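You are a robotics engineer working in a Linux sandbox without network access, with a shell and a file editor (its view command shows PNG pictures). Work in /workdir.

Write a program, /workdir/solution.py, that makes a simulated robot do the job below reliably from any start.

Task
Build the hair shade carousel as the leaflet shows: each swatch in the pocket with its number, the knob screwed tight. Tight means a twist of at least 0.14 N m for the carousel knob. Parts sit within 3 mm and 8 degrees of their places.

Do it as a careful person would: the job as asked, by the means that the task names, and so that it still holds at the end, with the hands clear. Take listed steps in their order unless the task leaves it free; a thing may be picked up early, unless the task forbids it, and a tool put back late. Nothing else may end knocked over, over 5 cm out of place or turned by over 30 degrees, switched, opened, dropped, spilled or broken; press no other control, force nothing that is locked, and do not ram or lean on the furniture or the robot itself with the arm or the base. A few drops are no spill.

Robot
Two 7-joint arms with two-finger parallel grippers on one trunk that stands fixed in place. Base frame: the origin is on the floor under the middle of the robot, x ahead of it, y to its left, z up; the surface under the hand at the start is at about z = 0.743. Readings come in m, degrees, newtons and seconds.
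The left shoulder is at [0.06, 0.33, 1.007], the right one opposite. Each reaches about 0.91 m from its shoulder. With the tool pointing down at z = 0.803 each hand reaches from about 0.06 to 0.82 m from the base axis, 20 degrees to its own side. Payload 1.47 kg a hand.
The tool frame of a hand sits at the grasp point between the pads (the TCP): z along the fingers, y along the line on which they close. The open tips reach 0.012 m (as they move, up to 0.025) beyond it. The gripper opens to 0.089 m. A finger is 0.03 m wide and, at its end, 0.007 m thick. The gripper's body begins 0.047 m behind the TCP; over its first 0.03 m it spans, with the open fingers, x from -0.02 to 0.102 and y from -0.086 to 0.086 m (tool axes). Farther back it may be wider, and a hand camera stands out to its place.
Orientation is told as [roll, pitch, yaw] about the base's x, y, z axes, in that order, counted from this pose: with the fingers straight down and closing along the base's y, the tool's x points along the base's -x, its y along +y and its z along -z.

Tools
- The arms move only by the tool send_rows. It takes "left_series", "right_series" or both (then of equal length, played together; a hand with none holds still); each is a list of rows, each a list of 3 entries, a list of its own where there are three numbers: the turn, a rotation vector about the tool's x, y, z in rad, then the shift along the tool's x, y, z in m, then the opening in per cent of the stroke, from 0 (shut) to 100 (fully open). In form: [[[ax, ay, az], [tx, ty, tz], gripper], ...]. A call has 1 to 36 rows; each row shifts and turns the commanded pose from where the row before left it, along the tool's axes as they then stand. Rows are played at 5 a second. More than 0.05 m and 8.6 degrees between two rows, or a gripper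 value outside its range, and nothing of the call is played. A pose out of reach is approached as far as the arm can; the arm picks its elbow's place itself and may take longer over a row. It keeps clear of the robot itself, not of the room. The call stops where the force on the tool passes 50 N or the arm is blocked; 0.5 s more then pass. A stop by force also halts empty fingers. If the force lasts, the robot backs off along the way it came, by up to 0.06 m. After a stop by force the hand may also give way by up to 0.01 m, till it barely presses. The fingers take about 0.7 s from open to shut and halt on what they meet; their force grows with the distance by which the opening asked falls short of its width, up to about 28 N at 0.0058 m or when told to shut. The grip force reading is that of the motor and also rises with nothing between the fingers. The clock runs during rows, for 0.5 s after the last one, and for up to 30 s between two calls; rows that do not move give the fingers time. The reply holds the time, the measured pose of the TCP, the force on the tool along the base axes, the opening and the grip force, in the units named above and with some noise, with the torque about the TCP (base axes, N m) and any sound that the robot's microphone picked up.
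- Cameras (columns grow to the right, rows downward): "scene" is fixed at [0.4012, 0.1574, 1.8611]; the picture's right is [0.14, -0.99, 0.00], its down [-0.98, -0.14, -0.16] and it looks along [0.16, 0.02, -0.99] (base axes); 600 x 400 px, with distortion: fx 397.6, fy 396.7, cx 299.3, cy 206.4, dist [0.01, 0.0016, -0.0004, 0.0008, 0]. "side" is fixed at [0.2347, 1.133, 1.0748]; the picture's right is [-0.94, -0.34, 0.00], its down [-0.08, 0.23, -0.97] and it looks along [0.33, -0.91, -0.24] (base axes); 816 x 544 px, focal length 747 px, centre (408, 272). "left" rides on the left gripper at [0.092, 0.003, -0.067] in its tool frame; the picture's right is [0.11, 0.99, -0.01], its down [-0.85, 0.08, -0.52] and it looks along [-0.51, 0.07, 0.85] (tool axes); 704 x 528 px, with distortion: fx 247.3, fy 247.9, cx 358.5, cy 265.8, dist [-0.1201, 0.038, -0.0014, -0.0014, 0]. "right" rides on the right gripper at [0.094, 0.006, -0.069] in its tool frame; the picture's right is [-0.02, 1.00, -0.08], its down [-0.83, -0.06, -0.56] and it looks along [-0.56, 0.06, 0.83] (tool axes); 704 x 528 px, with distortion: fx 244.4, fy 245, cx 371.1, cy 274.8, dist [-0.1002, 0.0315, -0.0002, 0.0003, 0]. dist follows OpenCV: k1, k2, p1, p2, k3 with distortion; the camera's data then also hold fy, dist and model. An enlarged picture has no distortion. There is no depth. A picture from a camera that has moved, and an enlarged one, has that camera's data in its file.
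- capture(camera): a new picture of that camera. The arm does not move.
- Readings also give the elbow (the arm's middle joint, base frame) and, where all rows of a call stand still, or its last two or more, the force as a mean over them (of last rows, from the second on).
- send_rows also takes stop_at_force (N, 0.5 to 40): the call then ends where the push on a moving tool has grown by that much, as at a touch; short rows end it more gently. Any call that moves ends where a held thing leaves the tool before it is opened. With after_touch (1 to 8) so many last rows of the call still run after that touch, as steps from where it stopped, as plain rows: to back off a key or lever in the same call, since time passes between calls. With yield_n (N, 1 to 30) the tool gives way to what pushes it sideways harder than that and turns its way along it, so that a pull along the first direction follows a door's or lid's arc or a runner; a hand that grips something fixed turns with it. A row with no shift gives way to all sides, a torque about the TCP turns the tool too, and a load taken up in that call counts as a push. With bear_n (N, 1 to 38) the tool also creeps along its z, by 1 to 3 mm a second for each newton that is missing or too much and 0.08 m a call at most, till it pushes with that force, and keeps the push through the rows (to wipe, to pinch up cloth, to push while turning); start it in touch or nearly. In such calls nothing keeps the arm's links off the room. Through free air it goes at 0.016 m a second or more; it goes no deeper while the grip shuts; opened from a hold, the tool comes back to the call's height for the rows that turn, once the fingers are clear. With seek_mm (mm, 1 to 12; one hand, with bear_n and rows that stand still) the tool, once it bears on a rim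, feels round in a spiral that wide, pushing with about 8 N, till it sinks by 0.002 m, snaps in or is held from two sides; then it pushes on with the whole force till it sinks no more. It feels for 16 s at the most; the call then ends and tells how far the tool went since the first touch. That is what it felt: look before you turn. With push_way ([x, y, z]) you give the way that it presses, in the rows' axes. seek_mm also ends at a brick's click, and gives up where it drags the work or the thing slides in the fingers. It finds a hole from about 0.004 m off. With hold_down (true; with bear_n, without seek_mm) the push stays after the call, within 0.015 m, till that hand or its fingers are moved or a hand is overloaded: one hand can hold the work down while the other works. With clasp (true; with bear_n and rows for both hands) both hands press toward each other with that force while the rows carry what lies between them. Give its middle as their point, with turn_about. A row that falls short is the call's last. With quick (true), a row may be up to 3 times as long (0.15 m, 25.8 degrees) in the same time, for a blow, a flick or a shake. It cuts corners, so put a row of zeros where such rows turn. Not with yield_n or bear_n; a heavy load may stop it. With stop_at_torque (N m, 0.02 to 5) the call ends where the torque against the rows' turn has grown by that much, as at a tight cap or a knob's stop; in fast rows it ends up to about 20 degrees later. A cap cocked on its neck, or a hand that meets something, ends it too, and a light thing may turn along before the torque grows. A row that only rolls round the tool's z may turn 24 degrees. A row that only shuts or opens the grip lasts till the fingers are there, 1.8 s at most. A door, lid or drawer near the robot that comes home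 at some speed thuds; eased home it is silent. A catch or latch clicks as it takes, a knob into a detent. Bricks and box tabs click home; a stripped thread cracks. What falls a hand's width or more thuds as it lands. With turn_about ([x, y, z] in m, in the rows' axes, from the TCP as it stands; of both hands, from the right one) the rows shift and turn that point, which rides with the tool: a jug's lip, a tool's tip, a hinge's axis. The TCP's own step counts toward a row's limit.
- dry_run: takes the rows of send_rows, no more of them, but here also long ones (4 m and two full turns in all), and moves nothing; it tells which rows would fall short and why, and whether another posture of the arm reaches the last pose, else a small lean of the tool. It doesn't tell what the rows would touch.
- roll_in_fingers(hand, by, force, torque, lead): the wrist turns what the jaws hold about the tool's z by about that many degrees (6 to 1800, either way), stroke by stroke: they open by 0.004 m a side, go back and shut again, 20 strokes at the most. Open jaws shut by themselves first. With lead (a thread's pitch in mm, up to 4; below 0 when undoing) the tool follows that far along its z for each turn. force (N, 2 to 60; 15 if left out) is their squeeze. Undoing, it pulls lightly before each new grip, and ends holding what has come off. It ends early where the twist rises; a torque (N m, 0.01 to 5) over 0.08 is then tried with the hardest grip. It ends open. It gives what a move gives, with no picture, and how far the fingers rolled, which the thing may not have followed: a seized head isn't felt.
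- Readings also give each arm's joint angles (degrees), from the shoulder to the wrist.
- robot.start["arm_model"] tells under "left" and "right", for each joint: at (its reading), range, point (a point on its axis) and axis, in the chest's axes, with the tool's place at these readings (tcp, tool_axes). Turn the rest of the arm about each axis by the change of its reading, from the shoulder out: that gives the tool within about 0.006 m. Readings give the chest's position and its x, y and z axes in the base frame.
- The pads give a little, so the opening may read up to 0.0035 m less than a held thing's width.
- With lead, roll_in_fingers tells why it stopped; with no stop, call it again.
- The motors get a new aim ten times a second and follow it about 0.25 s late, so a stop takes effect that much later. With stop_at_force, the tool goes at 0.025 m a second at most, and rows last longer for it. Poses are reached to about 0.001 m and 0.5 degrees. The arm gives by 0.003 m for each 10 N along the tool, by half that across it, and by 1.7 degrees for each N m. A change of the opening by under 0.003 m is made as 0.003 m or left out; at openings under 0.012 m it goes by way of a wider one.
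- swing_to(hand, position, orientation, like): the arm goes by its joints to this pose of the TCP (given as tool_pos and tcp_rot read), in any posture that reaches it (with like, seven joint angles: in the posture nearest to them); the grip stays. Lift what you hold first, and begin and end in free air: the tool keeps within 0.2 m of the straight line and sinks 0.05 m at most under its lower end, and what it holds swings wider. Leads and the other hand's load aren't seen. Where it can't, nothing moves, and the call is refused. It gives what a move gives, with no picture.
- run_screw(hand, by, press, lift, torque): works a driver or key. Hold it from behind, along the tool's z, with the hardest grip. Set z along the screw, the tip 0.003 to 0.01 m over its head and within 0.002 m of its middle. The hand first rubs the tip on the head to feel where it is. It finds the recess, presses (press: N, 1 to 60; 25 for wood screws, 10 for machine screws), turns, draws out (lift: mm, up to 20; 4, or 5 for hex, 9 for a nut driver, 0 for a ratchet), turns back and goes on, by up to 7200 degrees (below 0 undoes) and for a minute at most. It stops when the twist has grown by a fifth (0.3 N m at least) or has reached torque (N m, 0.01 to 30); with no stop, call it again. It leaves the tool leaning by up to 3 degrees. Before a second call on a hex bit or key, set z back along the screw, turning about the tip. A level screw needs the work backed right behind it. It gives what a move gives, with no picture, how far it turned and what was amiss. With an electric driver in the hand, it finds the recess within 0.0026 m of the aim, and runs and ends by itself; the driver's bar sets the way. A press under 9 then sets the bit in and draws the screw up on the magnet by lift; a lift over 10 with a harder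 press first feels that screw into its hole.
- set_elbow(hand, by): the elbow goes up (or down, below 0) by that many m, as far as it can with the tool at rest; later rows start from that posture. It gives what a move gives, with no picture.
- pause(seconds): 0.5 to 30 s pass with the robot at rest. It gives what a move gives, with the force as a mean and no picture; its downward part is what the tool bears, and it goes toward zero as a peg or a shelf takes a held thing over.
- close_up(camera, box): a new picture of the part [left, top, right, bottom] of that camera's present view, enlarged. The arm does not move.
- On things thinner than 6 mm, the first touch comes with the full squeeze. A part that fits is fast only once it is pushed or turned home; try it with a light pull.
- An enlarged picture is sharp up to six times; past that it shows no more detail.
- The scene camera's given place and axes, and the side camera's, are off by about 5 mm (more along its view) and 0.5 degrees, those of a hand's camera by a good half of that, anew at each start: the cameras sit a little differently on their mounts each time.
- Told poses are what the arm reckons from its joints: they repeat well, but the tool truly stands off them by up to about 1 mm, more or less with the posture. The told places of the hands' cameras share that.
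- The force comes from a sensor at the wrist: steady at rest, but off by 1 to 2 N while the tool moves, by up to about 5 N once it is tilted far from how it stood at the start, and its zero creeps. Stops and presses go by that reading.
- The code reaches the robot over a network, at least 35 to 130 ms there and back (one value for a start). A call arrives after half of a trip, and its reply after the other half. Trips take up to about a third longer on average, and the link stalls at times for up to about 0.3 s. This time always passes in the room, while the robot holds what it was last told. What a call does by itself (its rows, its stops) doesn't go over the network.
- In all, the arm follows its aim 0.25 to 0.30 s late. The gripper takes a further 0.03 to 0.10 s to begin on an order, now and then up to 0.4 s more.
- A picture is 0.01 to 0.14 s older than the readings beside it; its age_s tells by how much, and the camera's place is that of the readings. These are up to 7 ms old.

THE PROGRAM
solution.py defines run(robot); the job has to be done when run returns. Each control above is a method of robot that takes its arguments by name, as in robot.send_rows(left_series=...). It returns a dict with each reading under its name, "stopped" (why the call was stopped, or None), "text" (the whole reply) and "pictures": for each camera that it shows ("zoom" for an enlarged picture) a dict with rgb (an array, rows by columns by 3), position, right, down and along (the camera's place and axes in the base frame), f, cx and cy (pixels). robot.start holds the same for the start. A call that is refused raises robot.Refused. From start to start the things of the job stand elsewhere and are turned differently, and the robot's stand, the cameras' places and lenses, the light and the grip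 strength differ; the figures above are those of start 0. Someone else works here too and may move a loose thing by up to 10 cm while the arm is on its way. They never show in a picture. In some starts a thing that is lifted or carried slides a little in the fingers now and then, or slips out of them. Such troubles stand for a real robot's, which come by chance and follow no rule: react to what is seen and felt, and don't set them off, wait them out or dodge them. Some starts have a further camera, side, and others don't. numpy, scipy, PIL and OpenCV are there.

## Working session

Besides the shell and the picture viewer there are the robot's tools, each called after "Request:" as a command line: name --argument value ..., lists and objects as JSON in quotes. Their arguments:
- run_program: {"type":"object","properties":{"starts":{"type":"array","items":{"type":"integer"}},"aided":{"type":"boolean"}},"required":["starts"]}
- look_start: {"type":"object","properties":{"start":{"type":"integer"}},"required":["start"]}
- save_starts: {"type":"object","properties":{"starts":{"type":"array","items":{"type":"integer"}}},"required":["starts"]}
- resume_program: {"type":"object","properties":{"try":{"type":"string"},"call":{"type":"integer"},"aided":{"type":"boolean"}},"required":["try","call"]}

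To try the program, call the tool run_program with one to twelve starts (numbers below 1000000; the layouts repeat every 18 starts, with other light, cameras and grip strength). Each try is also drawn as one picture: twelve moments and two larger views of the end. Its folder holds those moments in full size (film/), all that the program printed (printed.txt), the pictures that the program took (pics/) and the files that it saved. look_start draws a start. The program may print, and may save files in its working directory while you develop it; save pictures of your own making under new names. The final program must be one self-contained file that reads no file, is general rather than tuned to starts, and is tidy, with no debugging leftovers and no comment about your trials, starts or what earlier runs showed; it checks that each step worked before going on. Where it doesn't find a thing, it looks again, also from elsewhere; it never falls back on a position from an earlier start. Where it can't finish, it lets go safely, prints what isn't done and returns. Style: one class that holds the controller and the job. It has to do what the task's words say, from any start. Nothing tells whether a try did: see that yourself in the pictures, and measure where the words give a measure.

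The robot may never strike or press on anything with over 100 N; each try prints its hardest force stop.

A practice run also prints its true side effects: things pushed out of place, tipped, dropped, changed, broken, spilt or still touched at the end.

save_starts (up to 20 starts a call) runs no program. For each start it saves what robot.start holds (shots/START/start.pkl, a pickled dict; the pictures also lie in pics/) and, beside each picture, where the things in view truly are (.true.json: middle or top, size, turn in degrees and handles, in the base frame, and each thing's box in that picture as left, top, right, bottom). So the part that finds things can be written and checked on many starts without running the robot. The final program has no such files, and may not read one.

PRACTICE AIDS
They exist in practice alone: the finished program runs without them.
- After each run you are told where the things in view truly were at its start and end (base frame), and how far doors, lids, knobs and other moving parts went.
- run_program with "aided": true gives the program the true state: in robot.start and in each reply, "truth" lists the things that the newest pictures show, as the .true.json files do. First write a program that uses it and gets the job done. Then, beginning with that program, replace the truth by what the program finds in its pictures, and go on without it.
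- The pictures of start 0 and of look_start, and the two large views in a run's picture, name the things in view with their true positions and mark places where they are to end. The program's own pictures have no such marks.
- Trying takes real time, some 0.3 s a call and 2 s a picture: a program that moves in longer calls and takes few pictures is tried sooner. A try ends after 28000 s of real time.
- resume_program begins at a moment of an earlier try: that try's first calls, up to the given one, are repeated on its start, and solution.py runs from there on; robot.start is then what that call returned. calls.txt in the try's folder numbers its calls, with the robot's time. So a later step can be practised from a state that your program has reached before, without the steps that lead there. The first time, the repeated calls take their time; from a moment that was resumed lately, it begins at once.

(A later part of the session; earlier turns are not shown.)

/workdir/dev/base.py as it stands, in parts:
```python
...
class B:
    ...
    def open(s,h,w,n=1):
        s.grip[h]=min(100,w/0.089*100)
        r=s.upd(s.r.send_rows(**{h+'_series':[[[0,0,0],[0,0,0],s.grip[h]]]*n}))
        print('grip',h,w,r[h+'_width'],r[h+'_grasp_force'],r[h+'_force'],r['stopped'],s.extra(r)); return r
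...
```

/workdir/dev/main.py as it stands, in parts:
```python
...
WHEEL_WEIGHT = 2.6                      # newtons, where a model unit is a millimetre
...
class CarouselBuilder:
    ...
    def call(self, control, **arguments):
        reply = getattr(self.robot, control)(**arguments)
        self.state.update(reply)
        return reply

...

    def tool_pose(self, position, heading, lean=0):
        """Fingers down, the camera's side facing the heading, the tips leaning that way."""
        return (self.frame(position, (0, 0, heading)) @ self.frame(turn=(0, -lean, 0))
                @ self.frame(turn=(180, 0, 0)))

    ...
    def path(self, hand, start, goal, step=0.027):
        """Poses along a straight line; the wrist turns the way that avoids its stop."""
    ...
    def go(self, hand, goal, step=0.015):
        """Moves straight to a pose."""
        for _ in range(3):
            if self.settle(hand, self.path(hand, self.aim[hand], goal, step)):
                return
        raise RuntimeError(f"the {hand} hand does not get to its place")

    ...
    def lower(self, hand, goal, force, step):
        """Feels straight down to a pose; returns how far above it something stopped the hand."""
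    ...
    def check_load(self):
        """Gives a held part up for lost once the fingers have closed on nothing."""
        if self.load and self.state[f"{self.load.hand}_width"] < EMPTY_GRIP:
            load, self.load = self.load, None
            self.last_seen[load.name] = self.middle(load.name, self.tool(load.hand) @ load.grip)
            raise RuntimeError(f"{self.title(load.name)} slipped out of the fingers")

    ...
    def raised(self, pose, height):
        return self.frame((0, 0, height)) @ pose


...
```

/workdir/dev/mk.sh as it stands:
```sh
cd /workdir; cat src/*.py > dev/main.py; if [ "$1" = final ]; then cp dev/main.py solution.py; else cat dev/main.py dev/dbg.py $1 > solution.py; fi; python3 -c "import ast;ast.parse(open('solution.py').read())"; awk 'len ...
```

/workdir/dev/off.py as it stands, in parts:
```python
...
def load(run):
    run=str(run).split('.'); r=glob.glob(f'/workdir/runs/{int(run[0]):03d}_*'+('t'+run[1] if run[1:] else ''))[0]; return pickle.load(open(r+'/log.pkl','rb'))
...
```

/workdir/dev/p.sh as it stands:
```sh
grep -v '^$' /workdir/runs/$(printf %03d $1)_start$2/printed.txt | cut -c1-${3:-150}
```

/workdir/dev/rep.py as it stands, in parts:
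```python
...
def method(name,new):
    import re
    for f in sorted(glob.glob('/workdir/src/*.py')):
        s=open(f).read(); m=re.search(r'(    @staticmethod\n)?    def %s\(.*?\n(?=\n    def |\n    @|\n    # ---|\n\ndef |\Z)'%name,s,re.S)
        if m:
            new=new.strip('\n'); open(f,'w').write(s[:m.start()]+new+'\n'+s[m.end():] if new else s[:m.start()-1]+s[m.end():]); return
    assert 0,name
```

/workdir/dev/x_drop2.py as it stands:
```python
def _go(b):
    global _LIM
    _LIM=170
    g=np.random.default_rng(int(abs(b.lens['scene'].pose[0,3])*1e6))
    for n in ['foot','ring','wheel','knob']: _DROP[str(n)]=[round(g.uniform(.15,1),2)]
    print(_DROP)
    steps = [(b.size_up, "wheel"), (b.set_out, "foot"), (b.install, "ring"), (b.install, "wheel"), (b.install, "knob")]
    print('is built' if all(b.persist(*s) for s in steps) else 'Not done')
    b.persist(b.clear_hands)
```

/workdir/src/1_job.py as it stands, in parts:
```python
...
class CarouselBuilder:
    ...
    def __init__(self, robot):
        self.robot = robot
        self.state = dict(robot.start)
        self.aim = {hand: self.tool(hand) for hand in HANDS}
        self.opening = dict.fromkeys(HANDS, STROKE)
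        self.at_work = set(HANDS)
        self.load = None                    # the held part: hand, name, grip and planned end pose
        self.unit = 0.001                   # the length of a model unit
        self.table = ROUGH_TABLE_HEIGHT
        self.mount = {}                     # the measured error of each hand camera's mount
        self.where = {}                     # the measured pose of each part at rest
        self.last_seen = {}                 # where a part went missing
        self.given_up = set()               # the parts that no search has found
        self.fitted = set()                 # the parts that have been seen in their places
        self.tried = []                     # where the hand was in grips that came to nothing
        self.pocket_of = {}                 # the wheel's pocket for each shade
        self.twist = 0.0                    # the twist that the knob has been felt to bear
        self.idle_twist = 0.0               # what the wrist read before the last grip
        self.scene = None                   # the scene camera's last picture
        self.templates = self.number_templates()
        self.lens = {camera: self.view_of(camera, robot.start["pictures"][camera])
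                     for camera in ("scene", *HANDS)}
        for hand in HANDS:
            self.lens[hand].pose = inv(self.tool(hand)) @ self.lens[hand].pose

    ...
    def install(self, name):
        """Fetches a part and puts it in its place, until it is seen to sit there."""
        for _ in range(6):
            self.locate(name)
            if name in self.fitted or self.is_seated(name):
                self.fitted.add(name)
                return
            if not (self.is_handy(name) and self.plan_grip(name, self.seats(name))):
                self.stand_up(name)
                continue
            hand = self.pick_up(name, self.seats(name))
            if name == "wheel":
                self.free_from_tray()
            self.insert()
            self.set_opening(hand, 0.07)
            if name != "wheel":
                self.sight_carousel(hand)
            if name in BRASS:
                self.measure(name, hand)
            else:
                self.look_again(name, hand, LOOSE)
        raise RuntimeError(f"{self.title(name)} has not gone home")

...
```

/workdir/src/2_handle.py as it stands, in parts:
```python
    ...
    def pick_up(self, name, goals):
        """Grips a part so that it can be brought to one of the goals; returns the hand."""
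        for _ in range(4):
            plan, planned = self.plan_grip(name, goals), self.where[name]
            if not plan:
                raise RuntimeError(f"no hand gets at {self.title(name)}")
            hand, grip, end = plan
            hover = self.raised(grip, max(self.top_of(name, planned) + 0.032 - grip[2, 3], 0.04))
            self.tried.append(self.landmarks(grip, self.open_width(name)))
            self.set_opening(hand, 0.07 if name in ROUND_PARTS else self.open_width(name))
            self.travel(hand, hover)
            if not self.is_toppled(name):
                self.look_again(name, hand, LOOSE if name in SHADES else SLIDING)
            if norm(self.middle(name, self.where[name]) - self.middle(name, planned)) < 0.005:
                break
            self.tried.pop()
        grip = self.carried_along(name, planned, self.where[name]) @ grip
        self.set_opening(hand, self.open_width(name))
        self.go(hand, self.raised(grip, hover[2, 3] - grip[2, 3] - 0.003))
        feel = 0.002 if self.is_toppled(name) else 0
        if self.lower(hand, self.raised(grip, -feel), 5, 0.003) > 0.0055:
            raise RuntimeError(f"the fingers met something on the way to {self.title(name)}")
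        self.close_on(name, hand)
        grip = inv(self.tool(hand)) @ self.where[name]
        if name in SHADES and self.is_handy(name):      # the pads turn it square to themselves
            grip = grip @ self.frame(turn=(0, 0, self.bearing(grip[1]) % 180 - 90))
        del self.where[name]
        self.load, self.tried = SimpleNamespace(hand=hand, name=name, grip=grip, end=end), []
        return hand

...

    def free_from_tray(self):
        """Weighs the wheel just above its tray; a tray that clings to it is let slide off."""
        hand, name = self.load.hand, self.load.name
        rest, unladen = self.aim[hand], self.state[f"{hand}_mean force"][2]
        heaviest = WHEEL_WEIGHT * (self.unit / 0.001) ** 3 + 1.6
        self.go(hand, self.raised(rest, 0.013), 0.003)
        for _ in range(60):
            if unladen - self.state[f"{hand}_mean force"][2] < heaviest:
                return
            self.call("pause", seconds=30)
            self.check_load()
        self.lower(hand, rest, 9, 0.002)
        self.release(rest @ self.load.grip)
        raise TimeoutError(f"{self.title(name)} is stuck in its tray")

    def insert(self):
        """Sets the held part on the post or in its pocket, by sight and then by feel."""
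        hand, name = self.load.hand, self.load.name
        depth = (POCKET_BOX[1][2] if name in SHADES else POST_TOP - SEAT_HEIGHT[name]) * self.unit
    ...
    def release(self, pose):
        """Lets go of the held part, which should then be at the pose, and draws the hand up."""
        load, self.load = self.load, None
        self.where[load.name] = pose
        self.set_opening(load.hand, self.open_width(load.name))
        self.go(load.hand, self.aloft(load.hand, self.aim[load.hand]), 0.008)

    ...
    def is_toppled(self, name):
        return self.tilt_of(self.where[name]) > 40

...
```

```bash
cd /workdir && sh dev/p.sh 32 27 | head -40; cp -r src dev/src_v5; sh dev/mk.sh final
```

```text
STEP install wheel call 5 t 433.9 cpu 1
  plan wheel left spin 0 lean 0 [-0.  0. 37.]
  lower 8 left 0.0 F [-0.1, 0.4, -0.5] w 0.0699
  fit wheel v[1] look_again q0.85 [717.2 488.4 740.1] tilt 0.1 ERR [0.2 0.4 0.2] ttilt 0
  lower 13 left 0.0 F [0.0, 0.6, -0.8] w 0.0481
  fit wheel v[2] sight_load q0.77 [408.8 121.6 846.3] tilt 1.0 ERR [0.  0.4 0.4] ttilt 1
  lower 37 left 0.0 F [0.8, 0.5, -3.7] w 0.0369
  lower 39 left 19.5 F [0.7, 0.9, -3.6] w 0.0369
  stop 40 stopped in row 3 (left hand): it sank and bears again, or is held from two sides; the comm
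  fit wheel v[3] look_again q0.85 [408.7 121.1 771.1] tilt 0.2 ERR [-0.2  0.1  0.2] ttilt 0
STEP screw_on knob call 44 t 1007.5 cpu 4
  fit knob v[6, 7] best0 q0.99 [608.4 407.2 739.7] tilt 0.0 ERR [-0.6  0.2  0.4] ttilt 0
  fit knob v[6, 7] best1 q1.00 [608.5 407.3 739.8] tilt 0.3 ERR [-0.5  0.2  0.5] ttilt 0
  plan knob left spin 0 lean 0 [ 0.   0.  28.7]
  lower 56 left 0.0 F [0.9, 0.9, -0.8] w 0.0699
  fit knob v[8] look_again q1.00 [609.  407.8 740.2] tilt 0.0 ERR [-0.   0.8  0.9] ttilt 0
  lower 61 left 0.0 F [1.0, 0.6, -0.6] w 0.0447
  fit knob v[9] sight_load q0.96 [409.2 122.3 845. ] tilt 0.7 ERR [0.3 0.3 1.7] ttilt 0
  fit wheel v[10] sight_carousel q0.83 [408.4 121.3 771.2] tilt 0.2 ERR [-0.5  0.3  0.4] ttilt 0
  lower 68 left 0.0 F [1.1, 0.7, -1.1] w 0.0328
  lower 70 left 9.1 F [4.5, -0.5, -2.9] w 0.0328
  fit wheel v[11] sight_carousel q0.84 [408.4 121.3 771.1] tilt 0.2 ERR [-0.5  1.2  0.2] ttilt 0
  fit knob v[12, 13] best0 q0.99 [408.4 120.3 815.5] tilt 0.0 ERR [-0.6  0.3  0.2] ttilt 0
  fit knob v[12, 13] best1 q0.99 [408.1 120.2 815.6] tilt 1.1 ERR [-0.7  0.3  0.3] ttilt 0
  lower 83 left 0.0 F [1.1, 0.8, -0.8] w 0.0447
  stop 135 stopped in row 4 (left hand): the torque grew by the amount asked; the commanded pose is n
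  twist 0.25 steps 4 27.6
  fit knob v[14, 15] best0 q1.00 [408.5 120.5 809. ] tilt 0.0 ERR [-0.5  0.5  0.7] ttilt 0
  fit knob v[14, 15] best1 q1.00 [408.3 120.4 809. ] tilt 0.7 ERR [-0.6  0.5  0.7] ttilt 0
  fit wheel v[16] find_carousel q0.89 [407.9 121.  771. ] tilt 0.3 ERR [-1.  -0.   0.1] ttilt 0
STEP clear_hands call 151 t 1296.4 cpu 29
is built {'knob', 'ring', 'wheel'} 0.25
1703 dev/main.py
```

Request:
run_program --starts '[108,109,110,111,112,113]'

```text
start 108: the program ran to its end; ended at 1181 s after 464 calls; force stops 0; side effects: none; picture: runs/033_start108/film.png
truly, at the start (base frame, m): carousel foot middle [0.56, 0.232, 0.781], turned 13.0 degrees; bearing ring middle [0.532, 0.614, 0.753], turned -144.0 degrees; shade wheel middle [0.672, 0.587, 0.764], turned -171.0 degrees; black hair swatch middle [0.599, -0.182, 0.786], turned 102.0 degrees; brown hair swatch middle [0.523, -0.051, 0.786], turned -75.0 degrees; purple hair swatch middle [0.61, -0.017, 0.786], turned 84.0 degrees; red hair swatch middle [0.564, -0.092, 0.786], turned 99.0 degrees; orange hair swatch middle [0.62, -0.114, 0.786], turned 122.0 degrees; gold hair swatch middle [0.681, -0.048, 0.786], turned 99.0 degrees; beige hair swatch middle [0.52, -0.144, 0.786], turned 95.0 degrees; cream hair swatch middle [0.727, -0.128, 0.786], turned 104.0 degrees; carousel knob middle [0.595, 0.495, 0.758], turned 15.0 degrees; swatch tray middle [0.615, -0.087, 0.752], turned -78.0 degrees
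truly, at the end (base frame, m): carousel foot middle [0.405, 0.12, 0.781], turned 14.0 degrees; bearing ring middle [0.405, 0.12, 0.77], turned 151.0 degrees; shade wheel middle [0.405, 0.12, 0.791], turned 121.0 degrees; black hair swatch middle [0.454, 0.15, 0.819], turned 121.0 degrees; brown hair swatch middle [0.419, 0.177, 0.819], turned -14.0 degrees; purple hair swatch middle [0.375, 0.17, 0.819], turned 31.0 degrees; red hair swatch middle [0.349, 0.134, 0.819], turned 76.0 degrees; orange hair swatch middle [0.355, 0.09, 0.819], turned 121.0 degrees; gold hair swatch middle [0.391, 0.064, 0.819], turned 166.0 degrees; beige hair swatch middle [0.435, 0.071, 0.819], turned -149.0 degrees; cream hair swatch middle [0.461, 0.107, 0.819], turned -104.0 degrees; carousel knob middle [0.405, 0.12, 0.818], turned -131.0 degrees
Setback: the foot is not where it was expected
The carousel is built; the knob bore a twist of 0.35 N m.

start 109: the program ran to its end; ended at 1047 s after 432 calls; force stops 0; side effects: none; picture: runs/033_start109/film.png
truly, at the start (base frame, m): carousel foot middle [0.552, 0.086, 0.783], turned 8.0 degrees; bearing ring middle [0.502, 0.517, 0.755], turned 147.0 degrees; shade wheel middle [0.656, 0.484, 0.766], turned -8.0 degrees; black hair swatch middle [0.595, -0.143, 0.788], turned -72.0 degrees; brown hair swatch middle [0.749, -0.202, 0.788], turned -65.0 degrees; purple hair swatch middle [0.515, -0.142, 0.788], turned -88.0 degrees; red hair swatch middle [0.665, -0.205, 0.788], turned -89.0 degrees; orange hair swatch middle [0.615, -0.27, 0.788], turned 105.0 degrees; gold hair swatch middle [0.543, -0.226, 0.788], turned -78.0 degrees; beige hair swatch middle [0.717, -0.112, 0.788], turned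 -81.0 degrees; cream hair swatch middle [0.667, -0.116, 0.788], turned 91.0 degrees; carousel knob middle [0.559, 0.407, 0.761], turned -166.0 degrees; swatch tray middle [0.644, -0.182, 0.754], turned -76.0 degrees
truly, at the end (base frame, m): carousel foot middle [0.41, 0.12, 0.783], turned 8.0 degrees; bearing ring middle [0.41, 0.12, 0.773], turned 87.0 degrees; shade wheel middle [0.41, 0.12, 0.793], turned -45.0 degrees; black hair swatch middle [0.369, 0.079, 0.821], turned -45.0 degrees; brown hair swatch middle [0.41, 0.062, 0.821], turned 0.0 degrees; purple hair swatch middle [0.451, 0.078, 0.821], turned -135.0 degrees; red hair swatch middle [0.468, 0.12, 0.821], turned -90.0 degrees; orange hair swatch middle [0.451, 0.16, 0.821], turned 135.0 degrees; gold hair swatch middle [0.41, 0.177, 0.821], turned 0.0 degrees; beige hair swatch middle [0.37, 0.161, 0.821], turned -135.0 degrees; cream hair swatch middle [0.352, 0.119, 0.821], turned 90.0 degrees; carousel knob middle [0.41, 0.12, 0.82], turned 15.0 degrees
The carousel is built; the knob bore a twist of 0.24 N m.

start 110: the program ran to its end; ended at 1082 s after 440 calls; force stops 0; side effects: none; picture: runs/033_start110/film.png
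truly, at the start (base frame, m): carousel foot middle [0.682, 0.179, 0.774], turned 61.0 degrees; bearing ring middle [0.664, 0.617, 0.744], turned -105.0 degrees; shade wheel middle [0.74, 0.508, 0.756], turned 29.0 degrees; black hair swatch middle [0.752, -0.14, 0.779], turned 100.0 degrees; brown hair swatch middle [0.824, -0.196, 0.779], turned -75.0 degrees; purple hair swatch middle [0.595, -0.163, 0.779], turned 104.0 degrees; red hair swatch middle [0.66, -0.113, 0.779], turned -74.0 degrees; orange hair swatch middle [0.69, -0.194, 0.779], turned 100.0 degrees; gold hair swatch middle [0.584, -0.076, 0.779], turned -70.0 degrees; beige hair swatch middle [0.72, -0.068, 0.779], turned 98.0 degrees; cream hair swatch middle [0.787, -0.102, 0.779], turned -71.0 degrees; carousel knob middle [0.605, 0.544, 0.75], turned 75.0 degrees; swatch tray middle [0.71, -0.138, 0.744], turned -83.0 degrees; carousel tray middle [0.709, 0.521, 0.741], turned -124.0 degrees; shade carousel leaflet middle [1.005, 0.118, 0.867], turned -91.0 degrees
truly, at the end (base frame, m): carousel foot middle [0.429, 0.123, 0.774], turned 31.0 degrees; bearing ring middle [0.43, 0.123, 0.763], turned -107.0 degrees; shade wheel middle [0.429, 0.122, 0.785], turned -32.0 degrees; black hair swatch middle [0.397, 0.07, 0.814], turned 148.0 degrees; brown hair swatch middle [0.443, 0.063, 0.814], turned 13.0 degrees; purple hair swatch middle [0.482, 0.09, 0.814], turned 58.0 degrees; red hair swatch middle [0.488, 0.136, 0.814], turned -77.0 degrees; orange hair swatch middle [0.461, 0.174, 0.814], turned 148.0 degrees; gold hair swatch middle [0.416, 0.182, 0.814], turned 13.0 degrees; beige hair swatch middle [0.377, 0.154, 0.814], turned 58.0 degrees; cream hair swatch middle [0.37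, 0.108, 0.814], turned -77.0 degrees; carousel knob middle [0.429, 0.123, 0.813], turned 130.0 degrees
The carousel is built; the knob bore a twist of 0.34 N m.

start 111: the program ran to its end; ended at 1027 s after 433 calls; force stops 0; side effects: none; picture: runs/033_start111/film.png
truly, at the start (base frame, m): carousel foot middle [0.628, 0.09, 0.775], turned 27.0 degrees; bearing ring middle [0.551, 0.506, 0.743], turned -124.0 degrees; shade wheel middle [0.645, 0.406, 0.756], turned -53.0 degrees; black hair swatch middle [0.663, -0.185, 0.781], turned 91.0 degrees; brown hair swatch middle [0.655, -0.1, 0.781], turned -84.0 degrees; purple hair swatch middle [0.606, -0.255, 0.781], turned 90.0 degrees; red hair swatch middle [0.591, -0.165, 0.781], turned -76.0 degrees; orange hair swatch middle [0.524, -0.219, 0.781], turned -102.0 degrees; gold hair swatch middle [0.727, -0.16, 0.781], turned 98.0 degrees; beige hair swatch middle [0.529, -0.079, 0.781], turned 82.0 degrees; cream hair swatch middle [0.741, -0.256, 0.781], turned -90.0 degrees; carousel knob middle [0.515, 0.396, 0.75], turned -172.0 degrees; swatch tray middle [0.643, -0.178, 0.743], turned -90.0 degrees
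truly, at the end (base frame, m): carousel foot middle [0.409, 0.12, 0.775], turned 25.0 degrees; bearing ring middle [0.409, 0.12, 0.763], turned -130.0 degrees; shade wheel middle [0.409, 0.12, 0.786], turned -92.0 degrees; black hair swatch middle [0.345, 0.122, 0.817], turned 88.0 degrees; brown hair swatch middle [0.362, 0.076, 0.817], turned -47.0 degrees; purple hair swatch middle [0.407, 0.056, 0.817], turned 178.0 degrees; red hair swatch middle [0.453, 0.073, 0.817], turned 43.0 degrees; orange hair swatch middle [0.473, 0.118, 0.817], turned -92.0 degrees; gold hair swatch middle [0.456, 0.163, 0.817], turned 133.0 degrees; beige hair swatch middle [0.412, 0.184, 0.817], turned 178.0 degrees; cream hair swatch middle [0.365, 0.167, 0.817], turned 43.0 degrees; carousel knob middle [0.409, 0.12, 0.816], turned 133.0 degrees
The carousel is built; the knob bore a twist of 0.24 N m.

start 112: the program ran to its end; ended at 997 s after 417 calls; force stops 0; side effects: none; picture: runs/033_start112/film.png
truly, at the start (base frame, m): carousel foot middle [0.645, 0.071, 0.785], turned 107.0 degrees; bearing ring middle [0.55, 0.389, 0.753], turned -87.0 degrees; shade wheel middle [0.683, 0.427, 0.765], turned 163.0 degrees; black hair swatch middle [0.591, -0.242, 0.79], turned 82.0 degrees; brown hair swatch middle [0.643, -0.177, 0.79], turned 48.0 degrees; purple hair swatch middle [0.592, -0.169, 0.79], turned 52.0 degrees; red hair swatch middle [0.627, -0.101, 0.79], turned 48.0 degrees; orange hair swatch middle [0.787, -0.21, 0.79], turned -114.0 degrees; gold hair swatch middle [0.673, -0.217, 0.79], turned -118.0 degrees; beige hair swatch middle [0.736, -0.301, 0.79], turned 67.0 degrees; cream hair swatch middle [0.715, -0.123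, 0.79], turned 80.0 degrees; carousel knob middle [0.603, 0.3, 0.759], turned 92.0 degrees; swatch tray middle [0.678, -0.193, 0.753], turned -113.0 degrees
truly, at the end (base frame, m): carousel foot middle [0.43, 0.121, 0.785], turned 108.0 degrees; bearing ring middle [0.43, 0.12, 0.773], turned -119.0 degrees; shade wheel middle [0.43, 0.121, 0.796], turned 135.0 degrees; black hair swatch middle [0.474, 0.165, 0.826], turned 135.0 degrees; brown hair swatch middle [0.43, 0.184, 0.826], turned -180.0 degrees; purple hair swatch middle [0.386, 0.166, 0.826], turned -135.0 degrees; red hair swatch middle [0.368, 0.121, 0.826], turned 90.0 degrees; orange hair swatch middle [0.386, 0.076, 0.826], turned -45.0 degrees; gold hair swatch middle [0.431, 0.058, 0.826], turned 0.0 degrees; beige hair swatch middle [0.475, 0.076, 0.826], turned 45.0 degrees; cream hair swatch middle [0.493, 0.121, 0.826], turned 90.0 degrees; carousel knob middle [0.43, 0.121, 0.825], turned 78.0 degrees
The carousel is built; the knob bore a twist of 0.36 N m.

start 113: the program ran to its end; ended at 2117 s after 162 calls; force stops 0; side effects: none; picture: runs/033_start113/film.png
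truly, at the start (base frame, m): carousel foot middle [0.667, 0.086, 0.784], turned 55.0 degrees; bearing ring middle [0.641, 0.41, 0.752], turned 17.0 degrees; shade wheel middle [0.792, 0.418, 0.764], turned -147.0 degrees; black hair swatch middle [0.603, -0.248, 0.789], turned -97.0 degrees; brown hair swatch middle [0.577, -0.156, 0.789], turned 107.0 degrees; purple hair swatch middle [0.722, -0.243, 0.789], turned 88.0 degrees; red hair swatch middle [0.776, -0.317, 0.789], turned -87.0 degrees; orange hair swatch middle [0.773, -0.204, 0.789], turned -97.0 degrees; gold hair swatch middle [0.655, -0.29, 0.789], turned -93.0 degrees; beige hair swatch middle [0.706, -0.159, 0.789], turned -82.0 degrees; cream hair swatch middle [0.674, -0.18, 0.789], turned -81.0 degrees; carousel knob middle [0.677, 0.329, 0.758], turned -43.0 degrees; swatch tray middle [0.693, -0.216, 0.752], turned -92.0 degrees
truly, at the end (base frame, m): carousel foot middle [0.462, 0.121, 0.784], turned 53.0 degrees; bearing ring middle [0.462, 0.121, 0.772], turned -24.0 degrees; shade wheel middle [0.792, 0.418, 0.764], turned -143.0 degrees; black hair swatch middle [0.603, -0.248, 0.789], turned -97.0 degrees; brown hair swatch middle [0.577, -0.156, 0.789], turned 107.0 degrees; purple hair swatch middle [0.722, -0.243, 0.789], turned 88.0 degrees; red hair swatch middle [0.776, -0.317, 0.789], turned -87.0 degrees; orange hair swatch middle [0.773, -0.204, 0.789], turned -97.0 degrees; gold hair swatch middle [0.655, -0.29, 0.789], turned -93.0 degrees; beige hair swatch middle [0.706, -0.159, 0.789], turned -82.0 degrees; cream hair swatch middle [0.674, -0.18, 0.789], turned -81.0 degrees; carousel knob middle [0.677, 0.329, 0.758], turned -43.0 degrees
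Setback: the wheel is stuck in its tray
Not done: the wheel is not in its place; the knob is not in its place; swatch 1.0 is not in its place; swatch 3.0 is not in its place; swatch 4.5 is not in its place; swatch 5.6 is not in its place; swatch 6.4 is not in its place; swatch 7.3 is not in its place; swatch 8.1 is not in its place; swatch 10.2 is not in its place; the knob is not tight
```

View /workdir/runs/033_start113/film.png

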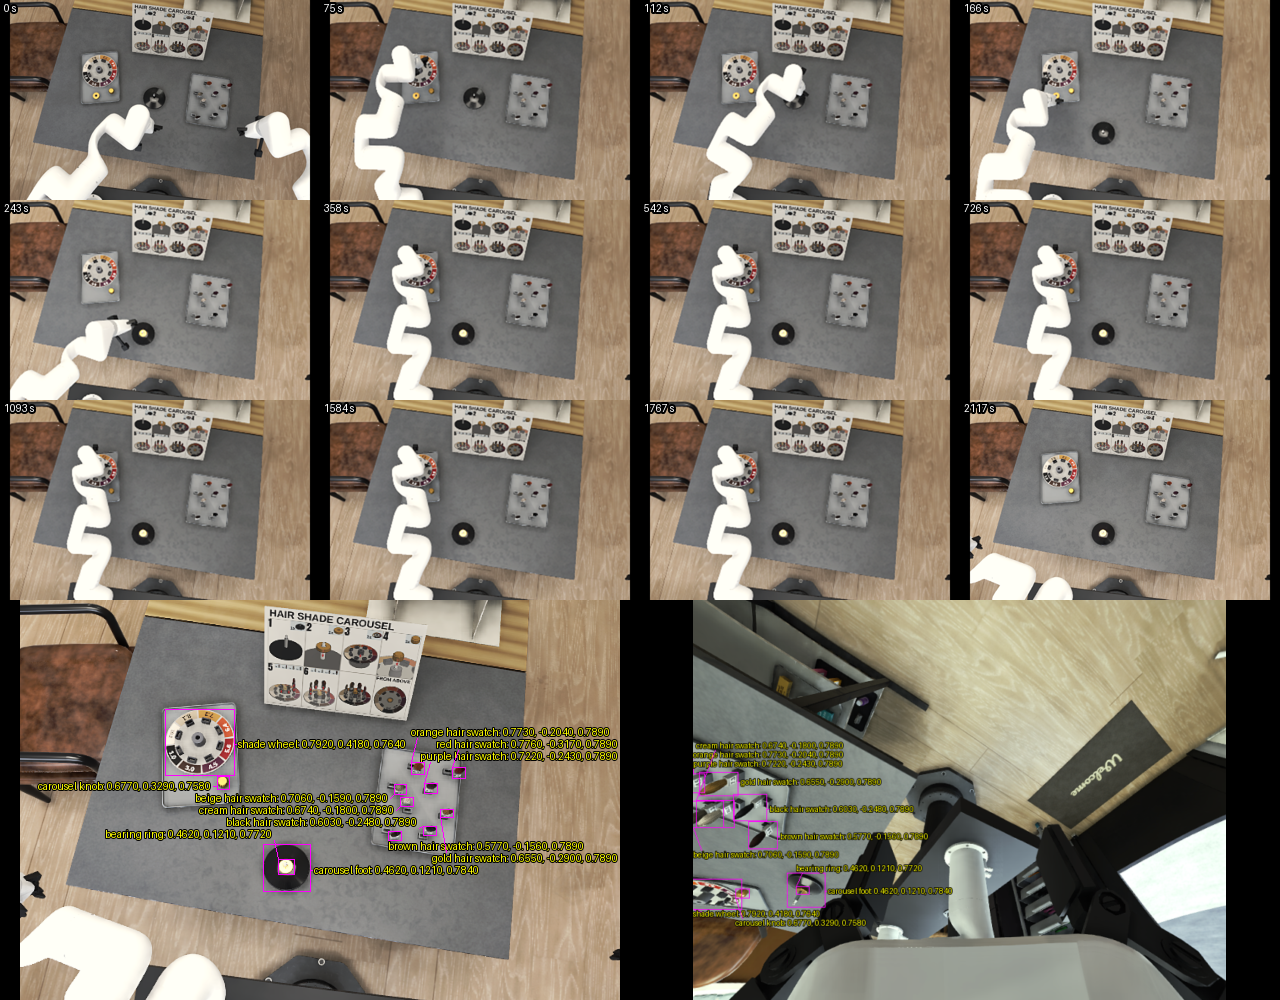

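```bash
cd /workdir && ls runs/033_start113 runs/033_start113/pics | head -80 | tr '\n' ' '; sed -n 80,100p runs/033_start113/calls.txt | tr '\n' ';'; python3 - <<'E'
import json,glob
for s in range(18):
    T={}
    for f in glob.glob(f'/workdir/shots/{s}/pics/*.true.json'):
        j=json.load(open(f))
        j=j if isinstance(j,list) else j.get('things',j)
        for t in j: T[t['name']]=t
    w=T['shade wheel']; c=T.get('carousel tray')
    print(s,w['size'],w['centre'],c and (c['size'],c['centre'],c.get('turn',c.get('yaw'))))
E
```

```text
runs/033_start113: calls.txt film film.png pics printed.txt solution.py  runs/033_start113/pics: 000_left.json 000_left.png 000_right.json 000_right.png 000_scene.json 000_scene.png 000_side.json 000_side.png 008_zoom.json 008_zoom.png 011_zoom.json 011_zoom.png 014_zoom.json 014_zoom.png 016_zoom.json 016_zoom.png 019_zoom.json 019_zoom.png 021_zoom.json 021_zoom.png 024_zoom.json 024_zoom.png 026_zoom.json 026_zoom.png 029_zoom.json 029_zoom.png 032_zoom.json 032_zoom.png 034_zoom.json 034_zoom.png 037_zoom.json 037_zoom.png 043_zoom.json 043_zoom.png 053_zoom.json 053_zoom.png 061_zoom.json 061_zoom.png 064_zoom.json 064_zoom.png 067_zoom.json 067_zoom.png 069_zoom.json 069_zoom.png 072_zoom.json 072_zoom.png 074_zoom.json 074_zoom.png 080_zoom.json 080_zoom.png 088_zoom.json 088_zoom.png 089_zoom.json 089_zoom.png 103_zoom.json 103_zoom.png 106_zoom.json 106_zoom.png 109_zoom.json 109_zoom.png 114_zoom.json 114_zoom.png 80 233.1 s send_rows;81 234.2 s send_rows;82 234.3 s close_up;83 236.7 s send_rows;84 237.7 s send_rows;85 237.9 s close_up;86 243.2 s send_rows;87 243.3 s close_up;88 244.9 s send_rows;89 251.1 s send_rows;90 253.8 s send_rows;91 255.2 s send_rows;92 255.3 s close_up;93 257.1 s send_rows;94 258.5 s send_rows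;95 261.8 s send_rows;96 263.0 s send_rows;97 264.1 s send_rows;98 266.4 s send_rows;99 297.0 s pause;100 327.6 s pause;0 [0.187, 0.187, 0.032] [0.672, 0.587, 0.764] None
1 [0.187, 0.187, 0.032] [0.656, 0.484, 0.766] None
2 [0.197, 0.197, 0.033] [0.74, 0.508, 0.756] None
3 [0.207, 0.207, 0.035] [0.645, 0.406, 0.756] None
4 [0.202, 0.202, 0.034] [0.683, 0.427, 0.765] None
5 [0.201, 0.201, 0.034] [0.792, 0.418, 0.764] None
6 [0.204, 0.204, 0.035] [0.611, 0.445, 0.757] ([0.245, 0.297, 0.012], [0.576, 0.435, 0.741], -100.0)
7 [0.211, 0.211, 0.036] [0.672, 0.48, 0.761] None
8 [0.193, 0.193, 0.033] [0.671, 0.689, 0.767] None
9 [0.213, 0.213, 0.036] [0.717, 0.488, 0.758] None
10 [0.185, 0.185, 0.031] [0.732, 0.532, 0.765] None
11 [0.195, 0.195, 0.033] [0.714, 0.415, 0.759] ([0.225, 0.309, 0.013], [0.665, 0.415, 0.744], -103.0)
12 [0.211, 0.211, 0.036] [0.69, 0.614, 0.768] None
13 [0.212, 0.212, 0.036] [0.612, 0.555, 0.755] ([0.228, 0.301, 0.011], [0.575, 0.547, 0.738], -79.0)
14 [0.205, 0.205, 0.035] [0.723, 0.375, 0.767] None
15 [0.195, 0.195, 0.033] [0.703, 0.318, 0.766] ([0.234, 0.309, 0.012], [0.662, 0.34, 0.751], -98.0)
16 [0.198, 0.198, 0.034] [0.764, 0.577, 0.769] None
17 [0.212, 0.212, 0.036] [0.643, 0.561, 0.768] None
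```

```bash
cd /workdir && cat > solution.py <<'E'
import numpy as np
from scipy.spatial.transform import Rotation as R
def run(robot):
    s=robot.start
    def show(tag,r):
        print(tag,r['left_tool_pos'],r['left_tcp_rot'],r.get('left_mean force'),r['left_force'],r['left_width'])
    show('start',s)
    M=R.from_euler('xyz',s['left_tcp_rot'],degrees=True).as_matrix()*(-1,1,-1)
    up=(M.T@[0,0,.0026]).tolist(); Z=[0,0,0]
    show('still',robot.send_rows(left_series=[[Z,Z,0]]*3))
    for i in range(5):
        show('up',robot.send_rows(left_series=[[Z,up,0]]+[[Z,Z,0]]*3))
    r=robot.close_up(camera='left',box=[0,0,704,528])
    for t in r['truth']:
        if 'tray' in t['name'] or 'wheel' in t['name']: print(t)
E
```

```text
(no output)
```

Request:
resume_program --try "033_start113" --call 97 --aided true

```text
start 113: the program ran to its end; ended at 273 s after 7 calls; force stops 0; side effects: shade wheel is still touched; picture: runs/034_start113/film.png
truly, at the start (base frame, m): carousel foot middle [0.667, 0.086, 0.784], turned 55.0 degrees; bearing ring middle [0.641, 0.41, 0.752], turned 17.0 degrees; shade wheel middle [0.792, 0.418, 0.764], turned -147.0 degrees; black hair swatch middle [0.603, -0.248, 0.789], turned -97.0 degrees; brown hair swatch middle [0.577, -0.156, 0.789], turned 107.0 degrees; purple hair swatch middle [0.722, -0.243, 0.789], turned 88.0 degrees; red hair swatch middle [0.776, -0.317, 0.789], turned -87.0 degrees; orange hair swatch middle [0.773, -0.204, 0.789], turned -97.0 degrees; gold hair swatch middle [0.655, -0.29, 0.789], turned -93.0 degrees; beige hair swatch middle [0.706, -0.159, 0.789], turned -82.0 degrees; cream hair swatch middle [0.674, -0.18, 0.789], turned -81.0 degrees; carousel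 knob middle [0.677, 0.329, 0.758], turned -43.0 degrees; swatch tray middle [0.693, -0.216, 0.752], turned -92.0 degrees
truly, at the end (base frame, m): carousel foot middle [0.462, 0.121, 0.784], turned 53.0 degrees; bearing ring middle [0.462, 0.121, 0.772], turned -24.0 degrees; shade wheel middle [0.792, 0.418, 0.776], turned -146.0 degrees; black hair swatch middle [0.603, -0.248, 0.789], turned -97.0 degrees; brown hair swatch middle [0.577, -0.156, 0.789], turned 107.0 degrees; purple hair swatch middle [0.722, -0.243, 0.789], turned 88.0 degrees; red hair swatch middle [0.776, -0.317, 0.789], turned -87.0 degrees; orange hair swatch middle [0.773, -0.204, 0.789], turned -97.0 degrees; gold hair swatch middle [0.655, -0.29, 0.789], turned -93.0 degrees; beige hair swatch middle [0.706, -0.159, 0.789], turned -82.0 degrees; cream hair swatch middle [0.674, -0.18, 0.789], turned -81.0 degrees; carousel knob middle [0.677, 0.329, 0.758], turned -43.0 degrees; carousel tray middle [0.755, 0.41, 0.749], turned -78.0 degrees; shade carousel leaflet middle [1.029, 0.041, 0.876], turned -90.0 degrees
start [0.7897, 0.418, 0.786] [-0.2, 8.0, -173.2] [-0.01, 1.0, 2.41] [-0.5, 1.3, 2.7] 0.0348
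still [0.7897, 0.418, 0.7859] [-0.2, 8.1, -173.2] [0.04, 1.28, 2.64] [-0.4, 1.4, 3.0] 0.0348
up [0.7895, 0.4181, 0.7869] [-0.2, 8.0, -173.0] [-0.11, -0.31, -2.07] [-0.2, -0.4, -2.4] 0.0348
up [0.7897, 0.4181, 0.7899] [-0.2, 8.0, -173.0] [0.01, -0.12, -2.84] [-0.1, -0.1, -2.7] 0.0348
up [0.7896, 0.4179, 0.7932] [-0.2, 8.0, -173.0] [-0.01, -0.39, -2.98] [-0.2, -0.5, -3.2] 0.0348
up [0.7896, 0.418, 0.7957] [-0.2, 8.0, -173.0] [-0.24, -0.07, -2.62] [-0.3, -0.1, -2.8] 0.0348
up [0.7898, 0.4181, 0.7981] [-0.2, 8.0, -173.0] [-0.06, -0.08, -2.29] [0.1, -0.1, -2.3] 0.0348
{'name': 'shade wheel', 'centre': [0.792, 0.418, 0.776], 'size': [0.201, 0.201, 0.034], 'yaw': -146.0, 'tilt': 0, 'foot_top_z': [0.759, 0.794]}
{'name': 'carousel tray', 'centre': [0.755, 0.41, 0.749], 'size': [0.218, 0.306, 0.011], 'yaw': -78.0, 'tilt': 0, 'foot_top_z': [0.743, 0.754]}
```

```bash
cd /workdir && cat > /tmp/e.py <<'E'
import sys; sys.path.insert(0,'dev'); from rep import *
method('free_from_tray','''
    def free_from_tray(self):
        """Weighs the wheel just above its tray; a tray that clings to it is let slide off."""
        hand, rest = self.load.hand, self.aim[self.load.hand]
        self.go(hand, self.raised(rest, 0.013), 0.003)
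        weight = self.weight_on(hand) - self.load.tare
        for _ in range(60):
            if weight < WHEEL_WEIGHT * (self.unit / 0.001) ** 3 + 1.6:
                return
            before = self.weight_on(hand)
            self.call("pause", seconds=30)
            self.check_load()
            if abs(self.weight_on(hand) - before) > 0.6:    # more than the sensor creeps
                weight += self.weight_on(hand) - before
        self.lower(hand, rest, 9, 0.002)
        self.release(rest @ self.load.grip)
        raise TimeoutError("the wheel is stuck in its tray")
''')
rep('''        feel = 0.002 if self.is_toppled(name) else 0
''','''        tare = self.weight_on(hand)
        feel = 0.002 if self.is_toppled(name) else 0
''')
rep('''        self.load, self.tried = SimpleNamespace(hand=hand, name=name, grip=grip, end=end), []
''','''        self.load = SimpleNamespace(hand=hand, name=name, grip=grip, end=end, tare=tare)
        self.tried = []
''')
rep('''        self.load = None                    # the held part: hand, name, grip and planned end pose
''','''        self.load = None                    # the held part, and how it is held
''')
rep('''    def tool_pose(self, position, heading, lean=0):
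''','''    def weight_on(self, hand):
        """The downward force on a hand when it was last at rest."""
        return -self.state[f"{hand}_mean force"][2]

    def tool_pose(self, position, heading, lean=0):
''')
E
python3 /tmp/e.py; sh dev/mk.sh; sed -n 25,60p runs/033_start108/calls.txt | tr '\n' ';'; ls runs/033_start108/pics/*zoom.png | head -24 | xargs -n1 basename | tr '\n' ' '
```

```text
1711 dev/main.py
25 97.5 s close_up;26 102.8 s send_rows;27 102.9 s close_up;28 104.7 s send_rows;29 110.0 s send_rows;30 111.8 s send_rows;31 113.2 s send_rows;32 113.3 s close_up;33 116.1 s send_rows;34 117.4 s send_rows;35 117.5 s close_up;36 120.2 s send_rows;37 120.2 s close_up;38 125.5 s send_rows;39 125.6 s close_up;40 127.3 s send_rows;41 132.7 s send_rows;42 138.5 s send_rows;43 142.5 s swing_to;44 148.2 s send_rows;45 149.7 s send_rows;46 151.1 s send_rows;47 151.2 s close_up;48 152.6 s send_rows;49 154.0 s send_rows;50 158.0 s send_rows;51 159.3 s send_rows;52 160.3 s send_rows;53 162.4 s send_rows;54 165.4 s send_rows;55 165.5 s close_up;56 167.1 s send_rows;57 170.6 s send_rows;58 171.7 s send_rows;59 175.1 s send_rows;60 177.5 s send_rows;005_zoom.png 008_zoom.png 011_zoom.png 013_zoom.png 016_zoom.png 019_zoom.png 021_zoom.png 024_zoom.png 026_zoom.png 029_zoom.png 032_zoom.png 034_zoom.png 037_zoom.png 043_zoom.png 047_zoom.png 049_zoom.png 052_zoom.png 063_zoom.png 072_zoom.png 080_zoom.png 083_zoom.png 085_zoom.png 088_zoom.png 090_zoom.png 
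```

```bash
cd /workdir && python3 - <<'E'
import cv2,numpy as np
ims=[cv2.resize(cv2.imread(f'runs/033_start108/pics/{n}_zoom.png'),(420,300)) for n in('026','029','032','034','037','043')]
cv2.imwrite('v/a.png',np.vstack([np.hstack(ims[:3]),np.hstack(ims[3:])]))
E
sh dev/mk.sh dev/x_drop2.py
```

```text
1711 dev/main.py
```

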